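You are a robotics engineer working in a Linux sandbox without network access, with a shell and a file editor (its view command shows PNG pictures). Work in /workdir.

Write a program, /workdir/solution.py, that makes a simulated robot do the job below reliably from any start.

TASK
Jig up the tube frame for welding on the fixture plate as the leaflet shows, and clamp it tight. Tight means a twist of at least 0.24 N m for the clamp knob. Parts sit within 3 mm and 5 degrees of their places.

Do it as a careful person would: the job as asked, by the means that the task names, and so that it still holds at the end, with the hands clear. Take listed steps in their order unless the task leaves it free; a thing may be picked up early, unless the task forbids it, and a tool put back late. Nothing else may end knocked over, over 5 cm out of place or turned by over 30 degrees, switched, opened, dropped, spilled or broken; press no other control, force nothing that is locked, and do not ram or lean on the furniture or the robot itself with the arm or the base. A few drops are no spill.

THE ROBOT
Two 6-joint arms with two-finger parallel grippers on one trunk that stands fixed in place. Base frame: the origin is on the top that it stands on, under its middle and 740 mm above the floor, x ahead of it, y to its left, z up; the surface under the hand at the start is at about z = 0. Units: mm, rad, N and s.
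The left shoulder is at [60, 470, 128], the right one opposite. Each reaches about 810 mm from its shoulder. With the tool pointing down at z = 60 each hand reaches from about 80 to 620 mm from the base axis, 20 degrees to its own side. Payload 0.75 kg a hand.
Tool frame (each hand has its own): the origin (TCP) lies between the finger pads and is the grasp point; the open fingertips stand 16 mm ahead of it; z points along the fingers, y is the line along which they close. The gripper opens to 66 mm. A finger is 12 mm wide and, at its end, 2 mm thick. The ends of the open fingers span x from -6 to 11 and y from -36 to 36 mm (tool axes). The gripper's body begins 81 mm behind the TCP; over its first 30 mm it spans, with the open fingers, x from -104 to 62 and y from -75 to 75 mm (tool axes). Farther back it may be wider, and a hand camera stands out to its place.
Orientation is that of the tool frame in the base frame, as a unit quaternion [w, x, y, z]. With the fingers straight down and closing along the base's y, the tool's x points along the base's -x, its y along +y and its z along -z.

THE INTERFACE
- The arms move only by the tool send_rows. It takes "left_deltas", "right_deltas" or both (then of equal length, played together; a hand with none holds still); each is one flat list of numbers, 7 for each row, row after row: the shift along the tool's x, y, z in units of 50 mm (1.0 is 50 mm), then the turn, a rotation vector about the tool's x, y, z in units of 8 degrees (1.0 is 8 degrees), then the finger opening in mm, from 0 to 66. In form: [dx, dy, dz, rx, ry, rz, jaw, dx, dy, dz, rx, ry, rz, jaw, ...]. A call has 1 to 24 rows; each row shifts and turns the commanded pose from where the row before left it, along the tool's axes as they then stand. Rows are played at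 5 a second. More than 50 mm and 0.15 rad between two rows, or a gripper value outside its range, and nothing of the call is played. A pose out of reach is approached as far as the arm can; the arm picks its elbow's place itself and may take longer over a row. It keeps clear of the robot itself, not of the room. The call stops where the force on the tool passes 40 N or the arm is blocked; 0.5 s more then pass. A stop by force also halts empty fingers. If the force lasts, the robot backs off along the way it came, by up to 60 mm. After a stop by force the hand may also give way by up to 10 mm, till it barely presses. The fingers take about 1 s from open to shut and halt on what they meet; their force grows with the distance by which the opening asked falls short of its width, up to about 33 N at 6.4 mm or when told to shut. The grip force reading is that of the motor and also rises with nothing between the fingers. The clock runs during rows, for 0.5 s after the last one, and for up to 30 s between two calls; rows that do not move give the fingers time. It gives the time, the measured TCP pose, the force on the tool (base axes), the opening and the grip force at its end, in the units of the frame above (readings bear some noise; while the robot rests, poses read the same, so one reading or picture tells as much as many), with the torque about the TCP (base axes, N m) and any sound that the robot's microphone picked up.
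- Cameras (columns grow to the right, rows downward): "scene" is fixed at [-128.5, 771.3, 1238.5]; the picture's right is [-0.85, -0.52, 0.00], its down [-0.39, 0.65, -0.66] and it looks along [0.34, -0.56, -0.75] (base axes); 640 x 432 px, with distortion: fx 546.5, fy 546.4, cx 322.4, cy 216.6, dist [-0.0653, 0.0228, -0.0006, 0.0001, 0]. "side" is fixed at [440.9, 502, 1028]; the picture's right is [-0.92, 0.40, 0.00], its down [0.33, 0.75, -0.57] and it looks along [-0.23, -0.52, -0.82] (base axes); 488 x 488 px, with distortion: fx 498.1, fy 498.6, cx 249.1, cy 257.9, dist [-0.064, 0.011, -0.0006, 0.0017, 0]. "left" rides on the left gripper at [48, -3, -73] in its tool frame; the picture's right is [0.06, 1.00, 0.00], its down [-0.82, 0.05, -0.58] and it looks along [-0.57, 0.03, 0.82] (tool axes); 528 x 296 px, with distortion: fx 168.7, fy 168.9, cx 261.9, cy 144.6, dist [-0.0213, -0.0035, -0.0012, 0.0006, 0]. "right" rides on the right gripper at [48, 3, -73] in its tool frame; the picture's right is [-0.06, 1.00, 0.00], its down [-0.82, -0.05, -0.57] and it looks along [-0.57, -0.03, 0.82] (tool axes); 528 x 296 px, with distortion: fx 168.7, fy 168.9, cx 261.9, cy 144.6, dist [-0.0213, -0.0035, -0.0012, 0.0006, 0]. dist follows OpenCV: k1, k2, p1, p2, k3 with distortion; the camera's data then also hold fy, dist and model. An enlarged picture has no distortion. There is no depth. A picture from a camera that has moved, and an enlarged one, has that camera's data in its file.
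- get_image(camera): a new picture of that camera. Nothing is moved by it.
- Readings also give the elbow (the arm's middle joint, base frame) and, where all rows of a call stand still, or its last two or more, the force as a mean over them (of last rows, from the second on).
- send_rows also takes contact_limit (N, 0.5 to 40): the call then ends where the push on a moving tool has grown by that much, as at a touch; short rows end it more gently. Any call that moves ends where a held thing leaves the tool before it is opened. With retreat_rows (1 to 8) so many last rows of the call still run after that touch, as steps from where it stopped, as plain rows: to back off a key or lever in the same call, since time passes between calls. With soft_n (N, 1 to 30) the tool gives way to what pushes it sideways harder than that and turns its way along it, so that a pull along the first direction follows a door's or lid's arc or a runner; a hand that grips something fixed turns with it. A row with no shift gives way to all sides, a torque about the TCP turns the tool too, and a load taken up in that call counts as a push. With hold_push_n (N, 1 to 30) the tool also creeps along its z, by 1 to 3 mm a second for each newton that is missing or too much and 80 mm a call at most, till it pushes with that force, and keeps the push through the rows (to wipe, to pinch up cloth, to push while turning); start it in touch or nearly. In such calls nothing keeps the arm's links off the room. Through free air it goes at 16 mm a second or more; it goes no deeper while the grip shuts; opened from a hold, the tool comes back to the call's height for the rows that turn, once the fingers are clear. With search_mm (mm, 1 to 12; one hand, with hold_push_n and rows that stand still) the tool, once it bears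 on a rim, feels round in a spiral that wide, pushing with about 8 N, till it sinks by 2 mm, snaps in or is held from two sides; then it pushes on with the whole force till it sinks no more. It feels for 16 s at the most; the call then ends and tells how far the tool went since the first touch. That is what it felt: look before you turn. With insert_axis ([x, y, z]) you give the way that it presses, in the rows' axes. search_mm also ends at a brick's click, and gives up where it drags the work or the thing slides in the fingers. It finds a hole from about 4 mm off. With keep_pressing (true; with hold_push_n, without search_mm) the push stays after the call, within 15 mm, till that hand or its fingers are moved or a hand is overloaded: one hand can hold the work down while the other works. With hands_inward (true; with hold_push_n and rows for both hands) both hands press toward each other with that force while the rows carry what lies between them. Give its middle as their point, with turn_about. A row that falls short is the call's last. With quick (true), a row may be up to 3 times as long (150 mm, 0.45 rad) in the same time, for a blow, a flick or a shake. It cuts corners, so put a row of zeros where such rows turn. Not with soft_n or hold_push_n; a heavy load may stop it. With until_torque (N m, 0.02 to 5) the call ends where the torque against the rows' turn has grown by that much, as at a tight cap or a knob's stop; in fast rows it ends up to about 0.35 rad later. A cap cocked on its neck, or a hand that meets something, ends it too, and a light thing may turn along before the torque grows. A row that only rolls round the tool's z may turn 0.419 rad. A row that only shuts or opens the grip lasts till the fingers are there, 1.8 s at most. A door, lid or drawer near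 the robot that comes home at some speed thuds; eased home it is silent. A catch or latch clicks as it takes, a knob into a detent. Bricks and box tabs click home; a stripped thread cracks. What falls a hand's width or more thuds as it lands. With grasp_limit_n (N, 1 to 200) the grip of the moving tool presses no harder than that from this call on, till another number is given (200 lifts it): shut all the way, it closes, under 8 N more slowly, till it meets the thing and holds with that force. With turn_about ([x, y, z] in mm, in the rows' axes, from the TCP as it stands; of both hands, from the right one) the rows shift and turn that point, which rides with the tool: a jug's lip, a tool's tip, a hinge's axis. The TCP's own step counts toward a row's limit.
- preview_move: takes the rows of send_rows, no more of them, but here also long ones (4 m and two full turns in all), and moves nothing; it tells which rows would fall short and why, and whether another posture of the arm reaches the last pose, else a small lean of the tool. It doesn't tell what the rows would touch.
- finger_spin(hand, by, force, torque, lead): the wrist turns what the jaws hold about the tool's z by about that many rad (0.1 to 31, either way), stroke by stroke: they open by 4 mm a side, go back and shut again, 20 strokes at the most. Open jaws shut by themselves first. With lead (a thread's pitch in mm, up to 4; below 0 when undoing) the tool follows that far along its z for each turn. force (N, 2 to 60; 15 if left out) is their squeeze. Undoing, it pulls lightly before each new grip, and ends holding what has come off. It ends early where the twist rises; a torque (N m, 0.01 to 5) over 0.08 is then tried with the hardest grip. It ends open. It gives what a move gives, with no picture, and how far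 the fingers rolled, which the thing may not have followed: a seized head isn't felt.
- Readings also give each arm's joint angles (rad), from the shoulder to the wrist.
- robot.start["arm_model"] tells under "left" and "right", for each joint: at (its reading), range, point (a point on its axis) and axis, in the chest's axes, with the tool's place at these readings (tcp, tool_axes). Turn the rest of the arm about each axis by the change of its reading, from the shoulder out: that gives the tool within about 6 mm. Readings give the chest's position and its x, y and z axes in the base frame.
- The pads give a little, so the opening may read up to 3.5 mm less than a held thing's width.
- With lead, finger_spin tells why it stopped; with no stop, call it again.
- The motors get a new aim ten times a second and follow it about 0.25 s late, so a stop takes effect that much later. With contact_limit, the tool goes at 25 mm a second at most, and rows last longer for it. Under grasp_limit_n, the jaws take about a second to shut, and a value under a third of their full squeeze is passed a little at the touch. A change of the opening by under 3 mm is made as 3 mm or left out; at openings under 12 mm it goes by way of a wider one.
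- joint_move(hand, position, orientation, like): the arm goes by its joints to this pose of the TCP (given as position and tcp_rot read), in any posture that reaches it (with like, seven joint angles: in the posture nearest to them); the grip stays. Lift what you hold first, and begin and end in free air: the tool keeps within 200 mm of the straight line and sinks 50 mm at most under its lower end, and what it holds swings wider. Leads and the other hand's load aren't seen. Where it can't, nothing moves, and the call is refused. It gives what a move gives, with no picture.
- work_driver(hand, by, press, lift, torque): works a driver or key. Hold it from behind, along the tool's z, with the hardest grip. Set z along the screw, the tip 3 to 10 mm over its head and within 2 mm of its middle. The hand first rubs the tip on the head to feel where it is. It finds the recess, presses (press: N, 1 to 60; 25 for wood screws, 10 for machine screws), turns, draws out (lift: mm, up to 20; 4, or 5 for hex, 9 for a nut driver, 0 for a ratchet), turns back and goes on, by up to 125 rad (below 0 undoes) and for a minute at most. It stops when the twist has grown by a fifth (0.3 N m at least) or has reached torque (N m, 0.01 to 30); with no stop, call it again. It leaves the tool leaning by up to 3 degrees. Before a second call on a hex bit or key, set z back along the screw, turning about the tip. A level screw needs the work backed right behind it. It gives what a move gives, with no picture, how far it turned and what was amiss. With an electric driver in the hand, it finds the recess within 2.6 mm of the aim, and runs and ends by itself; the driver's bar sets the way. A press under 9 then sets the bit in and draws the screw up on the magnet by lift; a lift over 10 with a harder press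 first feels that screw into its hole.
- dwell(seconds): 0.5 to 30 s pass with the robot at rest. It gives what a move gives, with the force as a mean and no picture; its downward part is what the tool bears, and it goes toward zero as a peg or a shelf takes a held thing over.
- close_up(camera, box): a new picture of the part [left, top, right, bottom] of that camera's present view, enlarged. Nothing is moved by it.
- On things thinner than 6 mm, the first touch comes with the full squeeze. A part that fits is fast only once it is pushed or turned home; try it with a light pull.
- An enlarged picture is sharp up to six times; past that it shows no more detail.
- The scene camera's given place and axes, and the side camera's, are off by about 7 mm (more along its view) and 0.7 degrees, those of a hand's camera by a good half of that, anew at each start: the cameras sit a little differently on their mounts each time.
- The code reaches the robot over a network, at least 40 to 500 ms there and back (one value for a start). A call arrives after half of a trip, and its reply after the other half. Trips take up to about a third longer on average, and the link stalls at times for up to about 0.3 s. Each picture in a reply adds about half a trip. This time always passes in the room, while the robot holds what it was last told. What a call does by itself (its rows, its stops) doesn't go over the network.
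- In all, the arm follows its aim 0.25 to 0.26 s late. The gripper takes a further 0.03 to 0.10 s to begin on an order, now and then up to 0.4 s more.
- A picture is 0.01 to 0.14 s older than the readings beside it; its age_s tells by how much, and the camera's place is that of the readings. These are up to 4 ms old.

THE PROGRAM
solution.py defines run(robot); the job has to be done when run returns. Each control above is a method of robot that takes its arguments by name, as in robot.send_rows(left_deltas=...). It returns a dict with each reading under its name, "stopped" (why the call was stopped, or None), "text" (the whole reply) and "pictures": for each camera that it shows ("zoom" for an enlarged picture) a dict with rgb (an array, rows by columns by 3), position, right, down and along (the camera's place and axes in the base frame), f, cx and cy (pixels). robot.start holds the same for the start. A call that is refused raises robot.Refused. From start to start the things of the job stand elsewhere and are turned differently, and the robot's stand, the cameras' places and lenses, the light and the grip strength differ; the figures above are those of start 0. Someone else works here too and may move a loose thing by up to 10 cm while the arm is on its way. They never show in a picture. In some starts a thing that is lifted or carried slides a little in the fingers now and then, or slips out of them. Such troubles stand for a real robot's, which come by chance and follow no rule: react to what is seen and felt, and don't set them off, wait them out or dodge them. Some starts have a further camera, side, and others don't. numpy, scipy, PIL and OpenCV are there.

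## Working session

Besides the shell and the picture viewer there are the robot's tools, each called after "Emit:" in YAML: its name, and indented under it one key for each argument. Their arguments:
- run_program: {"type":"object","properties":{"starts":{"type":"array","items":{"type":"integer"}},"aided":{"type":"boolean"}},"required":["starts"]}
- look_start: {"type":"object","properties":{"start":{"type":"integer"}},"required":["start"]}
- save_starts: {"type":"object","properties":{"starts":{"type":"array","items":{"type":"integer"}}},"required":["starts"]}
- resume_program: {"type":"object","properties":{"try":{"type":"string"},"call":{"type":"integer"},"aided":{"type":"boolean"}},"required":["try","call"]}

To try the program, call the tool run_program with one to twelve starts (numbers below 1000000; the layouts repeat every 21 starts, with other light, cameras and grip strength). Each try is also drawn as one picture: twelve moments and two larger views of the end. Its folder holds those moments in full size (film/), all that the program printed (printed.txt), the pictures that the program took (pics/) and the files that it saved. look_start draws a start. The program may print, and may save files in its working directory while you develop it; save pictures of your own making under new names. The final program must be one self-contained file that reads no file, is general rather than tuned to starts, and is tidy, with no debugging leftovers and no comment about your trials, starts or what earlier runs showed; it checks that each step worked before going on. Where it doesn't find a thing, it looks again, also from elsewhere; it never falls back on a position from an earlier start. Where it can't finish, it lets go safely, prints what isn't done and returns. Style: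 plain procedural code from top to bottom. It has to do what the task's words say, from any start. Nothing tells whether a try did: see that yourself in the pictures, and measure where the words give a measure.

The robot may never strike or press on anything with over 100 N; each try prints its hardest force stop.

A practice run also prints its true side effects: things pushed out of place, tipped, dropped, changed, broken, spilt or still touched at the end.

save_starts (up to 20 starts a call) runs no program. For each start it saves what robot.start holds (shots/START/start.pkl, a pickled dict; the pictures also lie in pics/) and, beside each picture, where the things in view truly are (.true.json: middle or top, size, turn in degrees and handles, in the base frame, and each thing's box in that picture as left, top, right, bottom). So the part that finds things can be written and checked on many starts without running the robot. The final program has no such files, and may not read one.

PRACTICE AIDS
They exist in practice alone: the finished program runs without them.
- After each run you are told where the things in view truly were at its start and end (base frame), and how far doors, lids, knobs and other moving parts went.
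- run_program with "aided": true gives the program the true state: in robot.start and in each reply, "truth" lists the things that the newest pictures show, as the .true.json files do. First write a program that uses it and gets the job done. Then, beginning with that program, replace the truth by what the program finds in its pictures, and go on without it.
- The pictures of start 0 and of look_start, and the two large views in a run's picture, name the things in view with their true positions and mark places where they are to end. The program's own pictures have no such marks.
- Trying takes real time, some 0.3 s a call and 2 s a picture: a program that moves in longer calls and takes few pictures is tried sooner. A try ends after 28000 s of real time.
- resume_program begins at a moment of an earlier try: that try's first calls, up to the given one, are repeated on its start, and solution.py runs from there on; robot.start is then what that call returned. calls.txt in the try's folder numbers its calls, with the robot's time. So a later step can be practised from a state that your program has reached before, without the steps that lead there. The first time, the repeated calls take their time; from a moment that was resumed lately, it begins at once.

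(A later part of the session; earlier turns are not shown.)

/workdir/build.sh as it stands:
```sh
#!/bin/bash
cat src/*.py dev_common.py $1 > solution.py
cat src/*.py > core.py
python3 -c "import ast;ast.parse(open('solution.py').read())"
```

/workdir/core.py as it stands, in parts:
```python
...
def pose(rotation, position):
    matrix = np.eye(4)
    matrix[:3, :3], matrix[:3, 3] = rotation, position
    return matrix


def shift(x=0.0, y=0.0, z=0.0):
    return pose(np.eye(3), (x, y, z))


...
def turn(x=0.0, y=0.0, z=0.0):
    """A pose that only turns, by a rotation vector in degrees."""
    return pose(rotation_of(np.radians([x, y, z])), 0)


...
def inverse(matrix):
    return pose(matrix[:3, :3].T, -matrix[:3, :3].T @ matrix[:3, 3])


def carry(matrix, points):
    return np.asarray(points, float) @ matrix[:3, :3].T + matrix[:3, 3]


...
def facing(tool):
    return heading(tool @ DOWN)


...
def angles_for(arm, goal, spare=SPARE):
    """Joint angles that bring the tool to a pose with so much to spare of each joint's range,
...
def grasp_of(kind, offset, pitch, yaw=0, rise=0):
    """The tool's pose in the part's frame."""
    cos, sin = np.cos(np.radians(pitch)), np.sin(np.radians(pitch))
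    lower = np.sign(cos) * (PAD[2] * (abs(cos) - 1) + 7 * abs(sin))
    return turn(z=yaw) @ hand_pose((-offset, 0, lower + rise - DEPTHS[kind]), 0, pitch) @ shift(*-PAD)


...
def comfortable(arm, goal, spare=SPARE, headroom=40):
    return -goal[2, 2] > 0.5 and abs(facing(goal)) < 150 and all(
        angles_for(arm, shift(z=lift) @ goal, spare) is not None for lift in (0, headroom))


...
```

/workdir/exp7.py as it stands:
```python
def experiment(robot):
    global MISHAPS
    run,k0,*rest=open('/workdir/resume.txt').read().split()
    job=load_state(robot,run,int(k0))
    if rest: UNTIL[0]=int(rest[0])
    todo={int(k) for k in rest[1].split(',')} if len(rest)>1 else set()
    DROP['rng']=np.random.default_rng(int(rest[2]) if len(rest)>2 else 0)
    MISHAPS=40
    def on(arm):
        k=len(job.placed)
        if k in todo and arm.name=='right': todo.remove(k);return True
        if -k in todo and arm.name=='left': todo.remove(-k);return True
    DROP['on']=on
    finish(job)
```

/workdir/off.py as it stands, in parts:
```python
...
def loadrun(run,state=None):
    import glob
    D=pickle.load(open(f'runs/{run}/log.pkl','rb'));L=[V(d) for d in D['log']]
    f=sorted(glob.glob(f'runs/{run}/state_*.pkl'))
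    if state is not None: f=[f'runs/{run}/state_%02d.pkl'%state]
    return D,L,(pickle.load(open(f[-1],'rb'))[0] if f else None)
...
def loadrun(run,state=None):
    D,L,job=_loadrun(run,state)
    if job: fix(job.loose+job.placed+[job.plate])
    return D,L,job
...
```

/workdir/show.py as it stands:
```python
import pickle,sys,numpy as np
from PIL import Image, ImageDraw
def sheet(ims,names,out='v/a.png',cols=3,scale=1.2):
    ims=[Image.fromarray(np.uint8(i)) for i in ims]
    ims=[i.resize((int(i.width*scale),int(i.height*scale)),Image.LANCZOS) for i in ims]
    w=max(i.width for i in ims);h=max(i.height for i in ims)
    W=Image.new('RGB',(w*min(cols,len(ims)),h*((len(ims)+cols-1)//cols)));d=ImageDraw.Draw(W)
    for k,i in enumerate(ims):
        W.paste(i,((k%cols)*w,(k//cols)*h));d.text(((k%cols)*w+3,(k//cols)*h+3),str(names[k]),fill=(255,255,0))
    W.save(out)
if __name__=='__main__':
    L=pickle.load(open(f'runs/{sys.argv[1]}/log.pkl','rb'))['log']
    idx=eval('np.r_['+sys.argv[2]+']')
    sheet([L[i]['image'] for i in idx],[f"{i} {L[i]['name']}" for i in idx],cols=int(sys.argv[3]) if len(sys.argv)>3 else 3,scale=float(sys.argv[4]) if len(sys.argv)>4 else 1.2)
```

Emit:
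run_program:
  starts: [7,9,11,12,16,19]
  aided: true

```text
start 7: the program ran to its end; ended at 305 s after 177 calls; force stops 1, the hardest at 47 N; side effects: none; picture: runs/039_start7/film.png
truly, at the start (base frame, mm): round stop middle [395.0, -400.0, 23.0], turned -89.0 degrees; round stop middle [397.0, -457.0, 23.0], turned -89.0 degrees; round stop middle [398.0, -514.0, 23.0], turned -89.0 degrees; round stop middle [450.0, -398.0, 23.0], turned -89.0 degrees; round stop middle [452.0, -455.0, 23.0], turned -89.0 degrees; round stop middle [453.0, -512.0, 23.0], turned -89.0 degrees; fence bar middle [275.0, -402.0, 20.0], turned -89.0 degrees; fence bar middle [277.0, -459.0, 20.0], turned -89.0 degrees; long tube middle [246.0, -14.0, 13.0], turned 1.0 degrees; long tube middle [282.0, 36.0, 13.0], turned -2.0 degrees; short tube middle [255.0, 98.0, 13.0], turned -10.0 degrees; short tube middle [472.0, 121.0, 13.0], turned -14.0 degrees; short tube middle [181.0, 193.0, 13.0], turned 4.0 degrees; clamp strap middle [486.0, -27.0, 5.0], turned -86.0 degrees; clamp strap middle [481.0, -245.0, 5.0], turned -98.0 degrees; clamp knob middle [233.0, -523.0, 41.0], turned -89.0 degrees
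truly, at the end (base frame, mm): round stop middle [363.0, -363.0, 12.0], turned -88.0 degrees; round stop middle [372.0, -408.0, 37.0], turned -89.0 degrees; round stop middle [394.0, -534.0, 32.0], turned -2.0 degrees; round stop middle [407.0, -385.0, 32.0], turned -88.0 degrees; round stop middle [452.0, -455.0, 23.0], turned -87.0 degrees; round stop middle [452.0, -511.0, 23.0], turned -94.0 degrees; fence bar middle [275.0, -401.0, 20.0], turned -89.0 degrees; fence bar middle [282.0, -491.0, 32.0], turned -87.0 degrees; long tube middle [246.0, -14.0, 13.0], turned 1.0 degrees; long tube middle [282.0, 36.0, 13.0], turned -2.0 degrees; short tube middle [255.0, 98.0, 13.0], turned -10.0 degrees; short tube middle [472.0, 121.0, 13.0], turned -14.0 degrees; short tube middle [181.0, 193.0, 13.0], turned 4.0 degrees; clamp strap middle [486.0, -27.0, 5.0], turned -86.0 degrees; clamp strap middle [481.0, -245.0, 5.0], turned -98.0 degrees; clamp knob middle [235.0, -438.0, 58.0], turned 60.0 degrees
fence stopped in row 5 (right hand): the force on the tool passed its limit at 47 N (the readings are from after the stop); the commanded pose is now the measured one
k3 k3 f3 s4 s4 s5 s1 s3 s2
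stop 363 -363 12 t90; stop 372 -408 37 t0; stop 394 -534 32 t91; stop 407 -385 32 t90; stop 452 -455 23 t0; stop 452 -511 23 t0; fence 275 -401 20 t0; fence 282 -491 32 t90; knob 235 -438 58 t151

start 9: the program ran to its end; ended at 287 s after 181 calls; force stops 0; side effects: none; picture: runs/039_start9/film.png
truly, at the start (base frame, mm): round stop middle [421.0, -416.0, 23.0], turned -90.0 degrees; round stop middle [420.0, -473.0, 23.0], turned -90.0 degrees; round stop middle [420.0, -530.0, 23.0], turned -90.0 degrees; round stop middle [476.0, -416.0, 23.0], turned -90.0 degrees; round stop middle [475.0, -473.0, 23.0], turned -90.0 degrees; round stop middle [475.0, -530.0, 23.0], turned -90.0 degrees; fence bar middle [301.0, -415.0, 20.0], turned -90.0 degrees; fence bar middle [300.0, -472.0, 20.0], turned -90.0 degrees; long tube middle [222.0, -13.0, 13.0], turned -4.0 degrees; long tube middle [282.0, 52.0, 13.0], turned 4.0 degrees; short tube middle [241.0, 114.0, 13.0], turned 2.0 degrees; short tube middle [383.0, 141.0, 13.0], turned -1.0 degrees; short tube middle [224.0, 185.0, 13.0], turned 13.0 degrees; clamp strap middle [465.0, -42.0, 5.0], turned -90.0 degrees; clamp strap middle [474.0, -286.0, 5.0], turned -95.0 degrees; clamp knob middle [255.0, -535.0, 41.0], turned -90.0 degrees
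truly, at the end (base frame, mm): round stop middle [412.0, -430.0, 32.0], turned -30.0 degrees; round stop middle [440.0, -495.0, 32.0], turned 155.0 degrees; round stop middle [423.0, -530.0, 23.0], turned -91.0 degrees; round stop middle [478.0, -416.0, 23.0], turned -91.0 degrees; round stop middle [479.0, -474.0, 23.0], turned -90.0 degrees; round stop middle [478.0, -531.0, 23.0], turned -83.0 degrees; fence bar middle [311.0, -411.0, 34.0], turned -89.0 degrees; fence bar middle [311.0, -442.0, 34.0], turned -91.0 degrees; long tube middle [222.0, -13.0, 13.0], turned -4.0 degrees; long tube middle [282.0, 52.0, 13.0], turned 4.0 degrees; short tube middle [241.0, 114.0, 13.0], turned 2.0 degrees; short tube middle [383.0, 141.0, 13.0], turned -1.0 degrees; short tube middle [224.0, 185.0, 13.0], turned 13.0 degrees; clamp strap middle [465.0, -42.0, 5.0], turned -90.0 degrees; clamp strap middle [474.0, -286.0, 5.0], turned -95.0 degrees; clamp knob middle [258.0, -535.0, 41.0], turned -89.0 degrees
k1 k5 f2 f4 s3 s0 s3 s0 s0 s1
stop 412 -430 32 t90; stop 440 -495 32 t90; stop 423 -530 23 t0; stop 478 -416 23 t0; stop 479 -474 23 t0; stop 478 -531 23 t0; fence 311 -411 34 t0; fence 311 -442 34 t0; knob 258 -535 41 t0

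start 11: the program ran to its end; ended at 268 s after 177 calls; force stops 0; side effects: none; picture: runs/039_start11/film.png
truly, at the start (base frame, mm): round stop middle [421.0, -405.0, 23.0], turned -90.0 degrees; round stop middle [421.0, -462.0, 23.0], turned -90.0 degrees; round stop middle [421.0, -519.0, 23.0], turned -90.0 degrees; round stop middle [476.0, -404.0, 23.0], turned -90.0 degrees; round stop middle [476.0, -461.0, 23.0], turned -90.0 degrees; round stop middle [476.0, -518.0, 23.0], turned -90.0 degrees; fence bar middle [301.0, -405.0, 20.0], turned -90.0 degrees; fence bar middle [301.0, -462.0, 20.0], turned -90.0 degrees; long tube middle [283.0, 4.0, 13.0], turned 2.0 degrees; long tube middle [299.0, 56.0, 13.0], turned 3.0 degrees; short tube middle [153.0, 113.0, 13.0], turned -1.0 degrees; short tube middle [323.0, 117.0, 13.0], turned 0.0 degrees; short tube middle [252.0, 207.0, 13.0], turned -1.0 degrees; clamp strap middle [472.0, -31.0, 5.0], turned -84.0 degrees; clamp strap middle [475.0, -230.0, 5.0], turned -90.0 degrees; clamp knob middle [256.0, -525.0, 41.0], turned -90.0 degrees
truly, at the end (base frame, mm): round stop middle [400.0, -366.0, 16.0], turned -69.0 degrees; round stop middle [439.0, -467.0, 32.0], turned -98.0 degrees; round stop middle [419.0, -519.0, 23.0], turned -91.0 degrees; round stop middle [474.0, -405.0, 23.0], turned -90.0 degrees; round stop middle [476.0, -461.0, 23.0], turned -89.0 degrees; round stop middle [475.0, -518.0, 23.0], turned -92.0 degrees; fence bar middle [306.0, -363.0, 12.0], turned -90.0 degrees; fence bar middle [300.0, -461.0, 20.0], turned -90.0 degrees; long tube middle [283.0, 4.0, 13.0], turned 2.0 degrees; long tube middle [299.0, 56.0, 13.0], turned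 3.0 degrees; short tube middle [153.0, 113.0, 13.0], turned -1.0 degrees; short tube middle [323.0, 117.0, 13.0], turned 0.0 degrees; short tube middle [252.0, 207.0, 13.0], turned -1.0 degrees; clamp strap middle [472.0, -31.0, 5.0], turned -84.0 degrees; clamp strap middle [475.0, -230.0, 5.0], turned -90.0 degrees; clamp knob middle [262.0, -482.0, 40.0], turned -80.0 degrees
fence the fence has been moved
stop something is in the way of the fingers
k3 k1 f4 s5 s0 s2 s2 s0
stop 400 -366 16 t48; stop 439 -467 32 t90; stop 419 -519 23 t0; stop 474 -405 23 t0; stop 476 -461 23 t0; stop 475 -518 23 t0; fence 306 -363 12 t90; fence 300 -461 20 t0; knob 262 -482 40 t62

start 12: the program ran to its end; ended at 266 s after 181 calls; force stops 0; side effects: none; picture: runs/039_start12/film.png
truly, at the start (base frame, mm): round stop middle [388.0, -394.0, 23.0], turned -88.0 degrees; round stop middle [390.0, -451.0, 23.0], turned -88.0 degrees; round stop middle [391.0, -508.0, 23.0], turned -88.0 degrees; round stop middle [443.0, -392.0, 23.0], turned -88.0 degrees; round stop middle [445.0, -449.0, 23.0], turned -88.0 degrees; round stop middle [446.0, -506.0, 23.0], turned -88.0 degrees; fence bar middle [268.0, -397.0, 20.0], turned -88.0 degrees; fence bar middle [270.0, -454.0, 20.0], turned -88.0 degrees; long tube middle [286.0, -9.0, 13.0], turned 5.0 degrees; long tube middle [297.0, 55.0, 13.0], turned -2.0 degrees; short tube middle [250.0, 104.0, 13.0], turned 4.0 degrees; short tube middle [416.0, 137.0, 13.0], turned -12.0 degrees; short tube middle [317.0, 214.0, 13.0], turned 6.0 degrees; clamp strap middle [474.0, -44.0, 5.0], turned -84.0 degrees; clamp strap middle [466.0, -254.0, 5.0], turned -88.0 degrees; clamp knob middle [226.0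, -518.0, 41.0], turned -88.0 degrees
truly, at the end (base frame, mm): round stop middle [357.0, -409.0, 32.0], turned -13.0 degrees; round stop middle [387.0, -474.0, 32.0], turned 114.0 degrees; round stop middle [391.0, -508.0, 23.0], turned -86.0 degrees; round stop middle [336.0, -311.0, 44.0], turned -91.0 degrees; round stop middle [405.0, -362.0, 29.0], turned -110.0 degrees; round stop middle [465.0, -507.0, 32.0], turned -93.0 degrees; fence bar middle [276.0, -390.0, 34.0], turned -88.0 degrees; fence bar middle [277.0, -449.0, 34.0], turned -88.0 degrees; long tube middle [286.0, -9.0, 13.0], turned 5.0 degrees; long tube middle [297.0, 55.0, 13.0], turned -2.0 degrees; short tube middle [250.0, 104.0, 13.0], turned 4.0 degrees; short tube middle [416.0, 137.0, 13.0], turned -12.0 degrees; short tube middle [317.0, 214.0, 13.0], turned 6.0 degrees; clamp strap middle [474.0, -44.0, 5.0], turned -84.0 degrees; clamp strap middle [466.0, -254.0, 5.0], turned -88.0 degrees; clamp knob middle [204.0, -547.0, 24.0], turned 1.0 degrees
k1 k2 f3 f3 s2 s5 s3 s5 s1 s1
stop 357 -409 32 t90; stop 387 -474 32 t90; stop 391 -508 23 t0; stop 336 -311 44 t90; stop 405 -362 29 t32; stop 465 -507 32 t92; fence 276 -390 34 t0; fence 277 -449 34 t0; knob 204 -547 24 t101

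start 16: the program ran to its end; ended at 263 s after 174 calls; force stops 1, the hardest at 51 N; side effects: none; picture: runs/039_start16/film.png
truly, at the start (base frame, mm): round stop middle [418.0, -402.0, 23.0], turned -85.0 degrees; round stop middle [424.0, -459.0, 23.0], turned -85.0 degrees; round stop middle [429.0, -516.0, 23.0], turned -85.0 degrees; round stop middle [473.0, -397.0, 23.0], turned -85.0 degrees; round stop middle [478.0, -454.0, 23.0], turned -85.0 degrees; round stop middle [484.0, -511.0, 23.0], turned -85.0 degrees; fence bar middle [299.0, -413.0, 20.0], turned -85.0 degrees; fence bar middle [304.0, -470.0, 20.0], turned -85.0 degrees; long tube middle [213.0, -13.0, 13.0], turned 8.0 degrees; long tube middle [287.0, 51.0, 13.0], turned -1.0 degrees; short tube middle [204.0, 114.0, 13.0], turned -6.0 degrees; short tube middle [421.0, 135.0, 13.0], turned -19.0 degrees; short tube middle [175.0, 174.0, 13.0], turned 2.0 degrees; clamp strap middle [494.0, -39.0, 5.0], turned -86.0 degrees; clamp strap middle [497.0, -243.0, 5.0], turned -93.0 degrees; clamp knob middle [265.0, -537.0, 41.0], turned -85.0 degrees
truly, at the end (base frame, mm): round stop middle [452.0, -224.0, 12.0], turned 134.0 degrees; round stop middle [423.0, -459.0, 23.0], turned -84.0 degrees; round stop middle [429.0, -516.0, 23.0], turned -84.0 degrees; round stop middle [338.0, -312.0, 44.0], turned 4.0 degrees; round stop middle [451.0, -400.0, 37.0], turned -82.0 degrees; round stop middle [464.0, -500.0, 37.0], turned -82.0 degrees; fence bar middle [303.0, -353.0, 45.0], turned -82.0 degrees; fence bar middle [306.0, -468.0, 34.0], turned -85.0 degrees; long tube middle [213.0, -13.0, 13.0], turned 8.0 degrees; long tube middle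 [287.0, 51.0, 13.0], turned -1.0 degrees; short tube middle [204.0, 114.0, 13.0], turned -6.0 degrees; short tube middle [421.0, 135.0, 13.0], turned -19.0 degrees; short tube middle [175.0, 174.0, 13.0], turned 2.0 degrees; clamp strap middle [494.0, -39.0, 5.0], turned -86.0 degrees; clamp strap middle [497.0, -243.0, 5.0], turned -93.0 degrees; clamp knob middle [265.0, -376.0, 36.0], turned 114.0 degrees
stop stopped in row 5 (right hand): the force on the tool passed its limit at 51 N (the readings are from after the stop); the commanded pose is now the measured one
k2 k4 f5 f0 s5 s5 s1 s5 s3
stop 452 -224 12 t90; stop 423 -459 23 t0; stop 429 -516 23 t0; stop 338 -312 44 t90; stop 451 -400 37 t0; stop 464 -500 37 t0; fence 303 -353 45 t23; fence 306 -468 34 t0; knob 265 -376 36 t171

start 19: the program ran to its end; ended at 295 s after 185 calls; force stops 0; side effects: none; picture: runs/039_start19/film.png
truly, at the start (base frame, mm): round stop middle [377.0, -400.0, 23.0], turned -87.0 degrees; round stop middle [379.0, -457.0, 23.0], turned -87.0 degrees; round stop middle [382.0, -514.0, 23.0], turned -87.0 degrees; round stop middle [432.0, -398.0, 23.0], turned -87.0 degrees; round stop middle [434.0, -455.0, 23.0], turned -87.0 degrees; round stop middle [437.0, -512.0, 23.0], turned -87.0 degrees; fence bar middle [257.0, -406.0, 20.0], turned -87.0 degrees; fence bar middle [260.0, -463.0, 20.0], turned -87.0 degrees; long tube middle [295.0, -5.0, 13.0], turned 0.0 degrees; long tube middle [270.0, 49.0, 13.0], turned 6.0 degrees; short tube middle [232.0, 111.0, 13.0], turned -8.0 degrees; short tube middle [454.0, 138.0, 13.0], turned 27.0 degrees; short tube middle [342.0, 213.0, 13.0], turned 4.0 degrees; clamp strap middle [456.0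, -24.0, 5.0], turned -87.0 degrees; clamp strap middle [474.0, -214.0, 5.0], turned -90.0 degrees; clamp knob middle [217.0, -528.0, 41.0], turned -87.0 degrees
truly, at the end (base frame, mm): round stop middle [358.0, -402.0, 32.0], turned -87.0 degrees; round stop middle [380.0, -458.0, 23.0], turned -88.0 degrees; round stop middle [367.0, -511.0, 32.0], turned -88.0 degrees; round stop middle [431.0, -397.0, 23.0], turned -86.0 degrees; round stop middle [436.0, -456.0, 23.0], turned -86.0 degrees; round stop middle [707.0, -442.0, 12.0], turned -4.0 degrees; fence bar middle [267.0, -368.0, 21.0], turned -104.0 degrees; fence bar middle [264.0, -464.0, 34.0], turned -88.0 degrees; long tube middle [295.0, -5.0, 13.0], turned 0.0 degrees; long tube middle [270.0, 49.0, 13.0], turned 6.0 degrees; short tube middle [232.0, 111.0, 13.0], turned -8.0 degrees; short tube middle [454.0, 138.0, 13.0], turned 27.0 degrees; short tube middle [342.0, 213.0, 13.0], turned 4.0 degrees; clamp strap middle [456.0, -24.0, 5.0], turned -87.0 degrees; clamp strap middle [474.0, -214.0, 5.0], turned -90.0 degrees; clamp knob middle [265.0, -563.0, 22.0], turned 132.0 degrees
k2 k2 f4 f1 s0 s3 s0 s3 s5 s1
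stop 358 -402 32 t90; stop 380 -458 23 t0; stop 367 -511 32 t90; stop 431 -397 23 t0; stop 436 -456 23 t0; stop 707 -442 12 t90; fence 267 -368 21 t60; fence 264 -464 34 t0; knob 265 -563 22 t99
```

```bash
cd /workdir; grep -E "STATE 5" runs/034_start8/notes.txt | head -3; grep "STATE 60" runs/039*/notes.txt | cut -c6-; head -3 runs/034_start8/calls.txt; echo "034_start8 51 7" > resume.txt; ./build.sh exp7.py
```

```text
8 STATE 50 call 217
14 STATE 51 call 231
19 STATE 52 call 243
039_start11/notes.txt:104 STATE 60 call 177
039_start12/notes.txt:108 STATE 60 call 181
039_start16/notes.txt:104 STATE 60 call 174
039_start19/notes.txt:109 STATE 60 call 185
039_start7/notes.txt:102 STATE 60 call 177
039_start9/notes.txt:109 STATE 60 call 181
1 0.2 s close_up
2 1.3 s joint_move
3 2.2 s joint_move
```

Emit:
resume_program:
  try: "034_start8"
  call: 231

```text
start 8: the program ran to its end; ended at 618 s after 158 calls; force stops 0; side effects: jig fence0 is still touched; picture: runs/040_start8/film.png
truly, at the start (base frame, mm): round stop middle [385.0, -423.0, 23.0], turned -93.0 degrees; round stop middle [382.0, -480.0, 23.0], turned -93.0 degrees; round stop middle [380.0, -536.0, 23.0], turned -93.0 degrees; round stop middle [440.0, -425.0, 23.0], turned -93.0 degrees; round stop middle [437.0, -482.0, 23.0], turned -93.0 degrees; round stop middle [434.0, -539.0, 23.0], turned -93.0 degrees; fence bar middle [265.0, -417.0, 20.0], turned -93.0 degrees; fence bar middle [262.0, -474.0, 20.0], turned -93.0 degrees; long tube middle [187.0, -11.0, 13.0], turned 6.0 degrees; long tube middle [242.0, 45.0, 13.0], turned -2.0 degrees; short tube middle [197.0, 115.0, 13.0], turned 5.0 degrees; short tube middle [403.0, 121.0, 13.0], turned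 -26.0 degrees; short tube middle [320.0, 211.0, 13.0], turned -8.0 degrees; clamp strap middle [459.0, -52.0, 5.0], turned -82.0 degrees; clamp strap middle [468.0, -264.0, 5.0], turned -84.0 degrees; clamp knob middle [214.0, -535.0, 41.0], turned -93.0 degrees
truly, at the end (base frame, mm): round stop middle [400.0, -125.0, 35.0], turned -93.0 degrees; round stop middle [250.0, -175.0, 35.0], turned -96.0 degrees; round stop middle [400.0, -275.0, 35.0], turned -93.0 degrees; round stop middle [200.0, -125.0, 35.0], turned -94.0 degrees; round stop middle [350.0, -225.0, 35.0], turned -93.0 degrees; round stop middle [200.0, -275.0, 35.0], turned -93.0 degrees; fence bar middle [275.0, -189.0, 60.0], turned 121.0 degrees; fence bar middle [262.0, -474.0, 20.0], turned -93.0 degrees; long tube middle [187.0, -11.0, 13.0], turned 6.0 degrees; long tube middle [242.0, 45.0, 13.0], turned -2.0 degrees; short tube middle [197.0, 115.0, 13.0], turned 5.0 degrees; short tube middle [403.0, 121.0, 13.0], turned -26.0 degrees; short tube middle [320.0, 211.0, 13.0], turned -8.0 degrees; clamp strap middle [459.0, -52.0, 5.0], turned -82.0 degrees; clamp strap middle [468.0, -264.0, 5.0], turned -84.0 degrees; clamp knob middle [214.0, -535.0, 41.0], turned -92.0 degrees
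Mishap: the fingers missed the fence.
Mishap: the hands cannot meet.
Mishap: the hands cannot meet.
Mishap: the hands cannot meet.
Mishap: the hands cannot meet.
Mishap: the hands cannot meet.
stuck
```

```bash
cd /workdir && cut -c1-170 runs/040_start8/notes.txt | head -40
```

```text
0 STATE 6 call 233
4 pin fence sh0.52 n274 #3 [268.1 -193.5 41.0] [-0.0 14.8 55.0] 49.4
5 examine fence sh0.69 n204 #5
9 FAIL fence the fingers missed the fence call 248
9 STATE 50 call 248
15 pin fence sh0.65 n253 #10 [268.1 -188.8 43.5] [0.2 -57.0 0.8] 44.9
17 examine fence sh0.89 n109 #12
22 grasp fence [0.5 0.1 -1.1 0.1 -0.0 0.2] 12.4 pitch 90 yaw 45
22 grip fence sh1.00 n14 #13 [0.0 0.4 -0.0 0.0 -0.0 -0.1] / 1.00 1.00
23 FAIL fence the hands cannot meet call 273
23 STATE 51 call 273
24 TROUBLE right stopped in row 14 (right hand): the force on the tool changed by as much as was asked; the [290.3 -167.3 56.2] 12.4 rows 15 [-2.6 -2.6 -1.0] [3.4 -2.0 0.
31 pin fence sh0.93 n364 #18 [268.6 -189.3 43.5] [0.0 -57.0 -0.9] 45.5
33 examine fence sh0.91 n112 #20
39 grasp fence [0.6 -0.7 -1.9 0.1 0.2 0.2] 12.4 pitch 90 yaw 46
39 grip fence sh1.00 n14 #21 [0.0 -0.0 0.0 -0.0 -0.0 -0.1] / 1.00 1.00
40 FAIL fence the hands cannot meet call 303
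40 STATE 52 call 303
41 TROUBLE right stopped in row 9 (right hand): the force on the tool changed by as much as was asked; the  [285.6 -170.0 73.8] 12.4 rows 14 [-2.9 -4.3 -2.7] [2.0 -1.2 -0
48 pin fence sh0.89 n349 #26 [268.7 -189.1 43.2] [0.0 -57.0 -0.8] 41.6
50 examine fence sh0.88 n108 #28
54 grasp fence [1.9 -0.5 0.2 0.1 0.1 -0.0] 12.4 pitch 90 yaw 42
54 grip fence sh1.00 n14 #29 [-0.0 0.2 -0.0 0.0 -0.0 -0.1] / 1.00 1.00
55 FAIL fence the hands cannot meet call 331
55 STATE 53 call 331
56 TROUBLE right stopped in row 9 (right hand): the force on the tool changed by as much as was asked; the  [289.0 -169.1 76.6] 12.4 rows 14 [-2.3 -2.1 -3.3] [2.4 -1.1 -0
63 pin fence sh0.90 n371 #34 [272.4 -190.7 44.3] [0.0 -57.0 -1.6] 66.2
65 examine fence sh1.00 n104 #36
69 grasp fence [-1.1 -0.2 -0.4 0.0 -0.6 -0.4] 12.4 pitch 90 yaw 66
69 grip fence sh1.00 n14 #37 [0.0 0.0 -0.0 0.0 -0.0 -0.0] / 1.00 1.00
70 FAIL fence the hands cannot meet call 359
70 STATE 54 call 359
71 TROUBLE right stopped in row 14 (right hand): the force on the tool changed by as much as was asked; the [283.2 -162.9 58.1] 12.4 rows 15 [-4.6 -5.3 -2.5] [2.7 -1.4 0.
78 pin fence sh0.81 n326 #42 [272.3 -189.0 43.7] [0.1 -57.0 -1.2] 66.1
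80 examine fence sh0.91 n112 #44
85 grasp fence [0.9 0.3 0.8 -0.1 0.1 0.1] 12.4 pitch 90 yaw 66
85 grip fence sh1.00 n13 #45 [0.0 0.1 -0.0 0.0 -0.0 -0.1] / 1.00 1.00
86 FAIL fence the hands cannot meet call 388
86 STATE 55 call 388
```

```bash
cd /workdir && cat > an50.py <<'EOF'
from off import *
D,L,job=loadrun('040_start8',51)
g=inverse(job.right.grip);print(g)
l=grasp_of('fence',-28,40);grasps={'right':g,'left':l}
left, right = [carry(grasps[name], [0, 0, -150]) - grasps[name][:3, 3] for name in ("left", "right")]
up, across = [way / np.linalg.norm(way) for way in (left + right, left - right)]
level = pose(np.array([np.cross(across, up), across, up]), 0)
for yaw in range(-80,81,20):
    place = shift(300, 0, 170) @ turn(z=yaw) @ level
    print(yaw,[(round(facing(place@gg)),angles_for(getattr(job,n),place@gg,-1),comfortable(getattr(job,n),place@gg),comfortable(getattr(job,n),place@gg@shift(z=-70))) for n,gg in grasps.items()])
EOF
python3 an50.py
```

```text
[[  1.    -0.     0.   -30.02]
 [  0.     0.    -1.    12.93]
 [  0.     1.     0.    -6.9 ]
 [  0.     0.     0.     1.  ]]
-80 [(-111, array([ 1.39,  0.29,  1.59, -0.8 ,  1.09,  3.92]), False, False), (100, array([0.81, 0.97, 0.33, 0.8 , 2.19, 2.88]), False, False)]
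-60 [(-91, array([ 1.3 ,  0.16,  1.79, -0.77,  0.74,  3.62]), False, False), (120, array([0.78, 0.59, 1.04, 0.76, 1.73, 2.88]), False, False)]
-40 [(-71, array([ 1.15,  0.08,  1.89, -0.43,  0.43,  2.99]), False, False), (140, array([0.79, 0.37, 1.39, 0.8 , 1.38, 3.03]), False, False)]
-20 [(-51, array([0.99, 0.1 , 1.87, 0.45, 0.42, 1.82]), True, True), (160, array([0.85, 0.21, 1.64, 0.8 , 1.04, 3.27]), np.False_, np.False_)]
0 [(-31, array([0.86, 0.2 , 1.74, 0.82, 0.71, 1.17]), True, True), (180, array([0.96, 0.1 , 1.79, 0.67, 0.71, 3.66]), np.False_, np.False_)]
20 [(-11, array([0.79, 0.35, 1.5 , 0.87, 1.05, 0.88]), True, True), (-160, array([ 1.11,  0.06,  1.83,  0.15,  0.49, -1.82]), np.False_, np.False_)]
40 [(9, array([0.77, 0.56, 1.17, 0.84, 1.4 , 0.72]), True, True), (-140, array([ 1.26,  0.12,  1.76, -0.52,  0.6 , -0.89]), True, False)]
60 [(29, array([0.79, 0.84, 0.66, 0.82, 1.79, 0.65]), False, False), (-120, array([ 1.36,  0.24,  1.59, -0.75,  0.91, -0.41]), False, False)]
80 [(49, None, False, False), (-100, array([ 1.4 ,  0.42,  1.32, -0.79,  1.24, -0.17]), False, False)]
```

```bash
cd /workdir && ls && wc -l src/* src_037/* && diff -r src src_037 | head -300
```

```text
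an1.py
an10.py
an11.py
an12.py
an13.py
an14.py
an15.py
an16.py
an2.py
an20.py
an21.py
an21b.py
an22.py
an23.py
an24.py
an25.py
an26.py
an27.py
an28.py
an29.py
an3.py
an30.py
an31.py
an32.py
an33.py
an34.py
an35.py
an36.py
an37.py
an38.py
an39.py
an4.py
an40.py
an41.py
an42.py
an43.py
an44.py
an45.py
an46.py
an47.py
an48.py
an49.py
an5.py
an50.py
an6.py
an7.py
an8.py
an9.py
build.sh
cache007.py
cnt.py
core.py
dev_common.py
e1.py
e10.py
e11.py
e12.py
e13.py
e14.py
e15.py
e16.py
e17.py
e18.py
e19.py
e2.py
e20.py
e21.py
e22.py
e3.py
e4.py
e5.py
e6.py
e7.py
e8.py
e9.py
ed.py
exp10.py
exp11.py
exp12.py
exp13.py
exp2.py
exp3.py
exp4.py
exp5.py
exp6.py
exp7.py
exp8.py
exp9.py
exp_head.py
final.py
head.txt
lib0.py
off.py
pics
rep.sh
resume.txt
runs
shots
show.py
solution.py
src
src_020
src_025
src_037
start0
stitch.py
tile.py
v
vis0.py
   292 src/a_base.py
   235 src/b_vision.py
    53 src/c_parts.py
   126 src/d_calib.py
   163 src/e_spot.py
   599 src/f_hand.py
   149 src/f_lost.py
   230 src/g_job.py
   292 src_037/a_base.py
   235 src_037/b_vision.py
    53 src_037/c_parts.py
   126 src_037/d_calib.py
   163 src_037/e_spot.py
   525 src_037/f_hand.py
   149 src_037/f_lost.py
   222 src_037/g_job.py
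  3612 total
diff -r src/a_base.py src_037/a_base.py
239c239
<         if arm.held and arm.gap < span(arm.held.kind, inverse(arm.grip)) - 9:
---
>         if arm.held and arm.gap < 2 * SIZES[arm.held.kind][1] - 9:
diff -r src/f_hand.py src_037/f_hand.py
41,47c41,43
< def span(kind, grasp):
<     """How wide a part is between the fingers."""
<     return SHOULDERS[kind] if abs(grasp[2, 1]) > 0.7 else 2 * SIZES[kind][1]
< 
< 
< def room_for_fingers(job, width, tool, skip=None):
<     """The room that the hand has round a part of this width, and the opening that gives it."""
---
> def room_for_fingers(job, kind, tool, skip=None):
>     """The room that the hand has round a part, and the opening that gives it."""
>     width = 2 * SIZES[kind][1]
197,208d192
< def toppled(part):
<     """The quarter turns about its length, in degrees, by which a bar has rolled off its foot."""
<     return 0 if part.kind in ROUND else round(np.arctan2(-part.pose[2, 1], part.pose[2, 2]) / (np.pi / 2)) % 4 * 90
< 
< 
< def face_of(kind, rolled):
<     """The frame that takes the place of a bar's top when it has rolled by so many degrees."""
<     if not rolled:
<         return np.eye(4)
<     return middle_of(kind) @ turn(x=rolled) @ shift(z=SIZES[kind][1] - 3 if rolled % 180 else SHOULDERS[kind] / 2)
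< 
< 
223,225c207
<     if toppled(part):
<         grips = [(-20, 0), (-20, 20), (-26, 0), (-26, 20), (-26, -18), (-12, 20)]
<     elif part is job.astray or not upright(part.pose):
---
>     if part is job.astray or not upright(part.pose):
228,231c210
<         yield face_of(kind, toppled(part)) @ grasp_of(kind, offset, pitch, yaw, rise), yaw
<     if kind in ROUND and abs(part.pose[2, 2]) < 0.5:
<         for aside, (offset, pitch), yaw in itertools.product((20, -20, 38, -38), grips, turns):
<             yield grasp_of(kind, offset, pitch, yaw + aside), yaw + aside
---
>         yield grasp_of(kind, offset, pitch, yaw, rise), yaw
246,247c225
<         width = span(part.kind, grasp)
<         room, opening = room_for_fingers(job, width, tool, part)
---
>         room, opening = room_for_fingers(job, part.kind, tool, part)
251c229
<                 least = min(room, 3 + room_for_fingers(job, width, end @ grasp, part)[0])
---
>                 least = min(room, 3 + room_for_fingers(job, part.kind, end @ grasp, part)[0])
299,309d276
< def shut_on(arm, part, grasp):
<     """Shut the fingers on a part and reckon how it lies in them. Gives a view of it."""
<     play(arm, [arm.aim], jaw=0)
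<     if abs(arm.gap - span(part.kind, grasp) + 1) > 3:
<         raise Trouble("the fingers missed the " + part.kind)
<     off = six_of(inverse(where(arm)) @ part.pose @ grasp)
<     DEBUG("grasp", part.kind, off * [1, 1, 1, 57, 57, 57], arm.gap, "pitch %.0f yaw %.0f" % (np.degrees(np.arccos(-grasp[2, 2])), facing(where(arm))))
<     arm.grip = nudge(off * [1, 0, 1, 0, 1, 0]) @ inverse(grasp)
<     return look_at(arm, outline(part.kind, held_pose(arm)), 10)
< 
< 
332,333c299,305
<     view = shut_on(arm, part, grasp)
<     others, on_the_bench = without(job.loose, part), upright(part.pose) and part.pose[2, 3] < PLATE_TOP + 3
---
>     play(arm, [arm.aim], jaw=0)
>     if abs(arm.gap - 2 * SIZES[part.kind][1] + 1) > 3:
>         raise Trouble("the fingers missed the " + part.kind)
>     off = six_of(inverse(where(arm)) @ part.pose @ grasp)
>     arm.grip = nudge(off * [1, 0, 1, 0, 1, 0]) @ inverse(grasp)
>     view = look_at(arm, outline(part.kind, held_pose(arm)), 10)
>     others, on_the_bench = without(job.loose, part), part.pose[2, 3] < PLATE_TOP + 3
336a309
>     DEBUG("grasp", part.kind, off * [1, 1, 1, 57, 57, 57], arm.gap, "pitch %.0f yaw %.0f" % (np.degrees(np.arccos(-grasp[2, 2])), facing(where(arm))))
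369,415d341
< # ---------------------------------------------------------------- passing from hand to hand
< 
< def meeting_place(job, grasps):
<     """A pose in the air between the arms in which each can hold a part with its grasp, and draw back from it."""
<     left, right = [carry(grasps[name], [0, 0, -150]) - grasps[name][:3, 3] for name in ("left", "right")]
<     up, across = [way / np.linalg.norm(way) for way in (left + right, left - right)]
<     level = pose(np.array([np.cross(across, up), across, up]), 0)
<     for yaw, lean in itertools.product((0, 20, -20, 40, -40, 55, -55), (0, 15, -15)):
<         place = shift(300, 0, 170) @ turn(z=yaw) @ turn(y=lean) @ level
<         if all(comfortable(getattr(job, name), place @ grasp @ shift(z=back)) for name, grasp in grasps.items() for back in (0, -70)):
<             return place
<     raise Trouble("the hands cannot meet")
< 
< 
< def hand_over(job, giver, taker, grasp):
<     """Pass the held part to the other hand, which takes it with this grasp."""
<     part = giver.held
<     travel(job, giver, meeting_place(job, {giver.name: inverse(giver.grip), taker.name: grasp}) @ inverse(giver.grip))
<     fit_grip(giver, look_at(giver, outline(part.kind, held_pose(giver)), 10))
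<     part.pose = held_pose(giver)
<     move(taker, part.pose @ grasp @ shift(z=-70), jaw=span(part.kind, grasp) + 24, rest=2)
<     views = close_views(taker, part.kind, part.pose, look(taker))
<     moves = [shift(*step) for step in itertools.product(np.arange(-6, 6.1, 1.5), repeat=3)]
<     fit = fit_pose(views, part.kind, search_shift(views, part.kind, part.pose, moves, ()), np.array([2, 2, 2, 1, 1, 1]))
<     DEBUG("meet", part.kind, fit, views, d6(inverse(part.pose) @ fit.pose))
<     part.pose = fit.pose
<     move(taker, part.pose @ grasp @ shift(z=-25), pace=12, rest=2)
<     move(taker, part.pose @ grasp, pace=8, rest=2, learn=False)
<     shut_on(taker, part, grasp)
<     giver.held, taker.held = None, part
<     play(giver, [giver.aim], jaw=giver.gap + 24)
<     move(giver, where(giver) @ shift(z=-70), pace=12, rest=0)
<     move(giver, HOME[giver.name])
<     fit_grip(taker, look_at(taker, outline(part.kind, held_pose(taker)), 10))
< 
< 
< def set_upright(job, part):
<     """Take a toppled bar and pass it to the left hand and back, each time by a face that is nearer to its top."""
<     go_home(job)
<     on_its_back = toppled(part) == 180
<     pick_up(job, job.right, part, shift(z=30) @ part.pose)
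<     if carry(inverse(job.right.grip), PAD)[0] > 0:
<         job.right.grip = job.right.grip @ turn(z=180)
<     hand_over(job, job.right, job.left, face_of(part.kind, 90 * on_its_back) @ grasp_of(part.kind, -28, 15 if on_its_back else 40))
<     hand_over(job, job.left, job.right, grasp_of(part.kind, -20, 26, 180))
< 
< 
520c446
<     start, width = where(arm), span(kind, inverse(arm.grip))
---
>     start = where(arm)
522c448
<     play(arm, [arm.aim], jaw=min(room_for_fingers(job, width, start)[1], width + 14))
---
>     play(arm, [arm.aim], jaw=min(room_for_fingers(job, kind, start)[1], 2 * SIZES[kind][1] + 14))
diff -r src/g_job.py src_037/g_job.py
86c86
<         if comfortable(arm, tool) and room_for_fingers(job, 2 * SIZES[arm.held.kind][1], tool)[0] > 0:
---
>         if comfortable(arm, tool) and room_for_fingers(job, arm.held.kind, tool)[0] > 0:
122,134d121
< def fetch(job, part, goal):
<     """Get a part into the right hand so that it can be seated. Gives the part and its goal, turned to suit the grip."""
<     if toppled(part):
<         set_upright(job, part)
<         return part, goal
<     for _ in range(3):
<         if ready_to_take(job, part, goal):
<             break
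<         lay_out(job, part, goal)
<         part = part if upright(part.pose) else locate(job, part.kind, goal)
<     return part, pick_up(job, job.right, part, goal)
< 
< 
142c129,134
<         part, end = fetch(job, part, goal)
---
>         for _ in range(3):
>             if ready_to_take(job, part, goal):
>                 break
>             lay_out(job, part, goal)
>             part = part if upright(part.pose) else locate(job, kind, goal)
>         end = pick_up(job, arm, part, goal)
```

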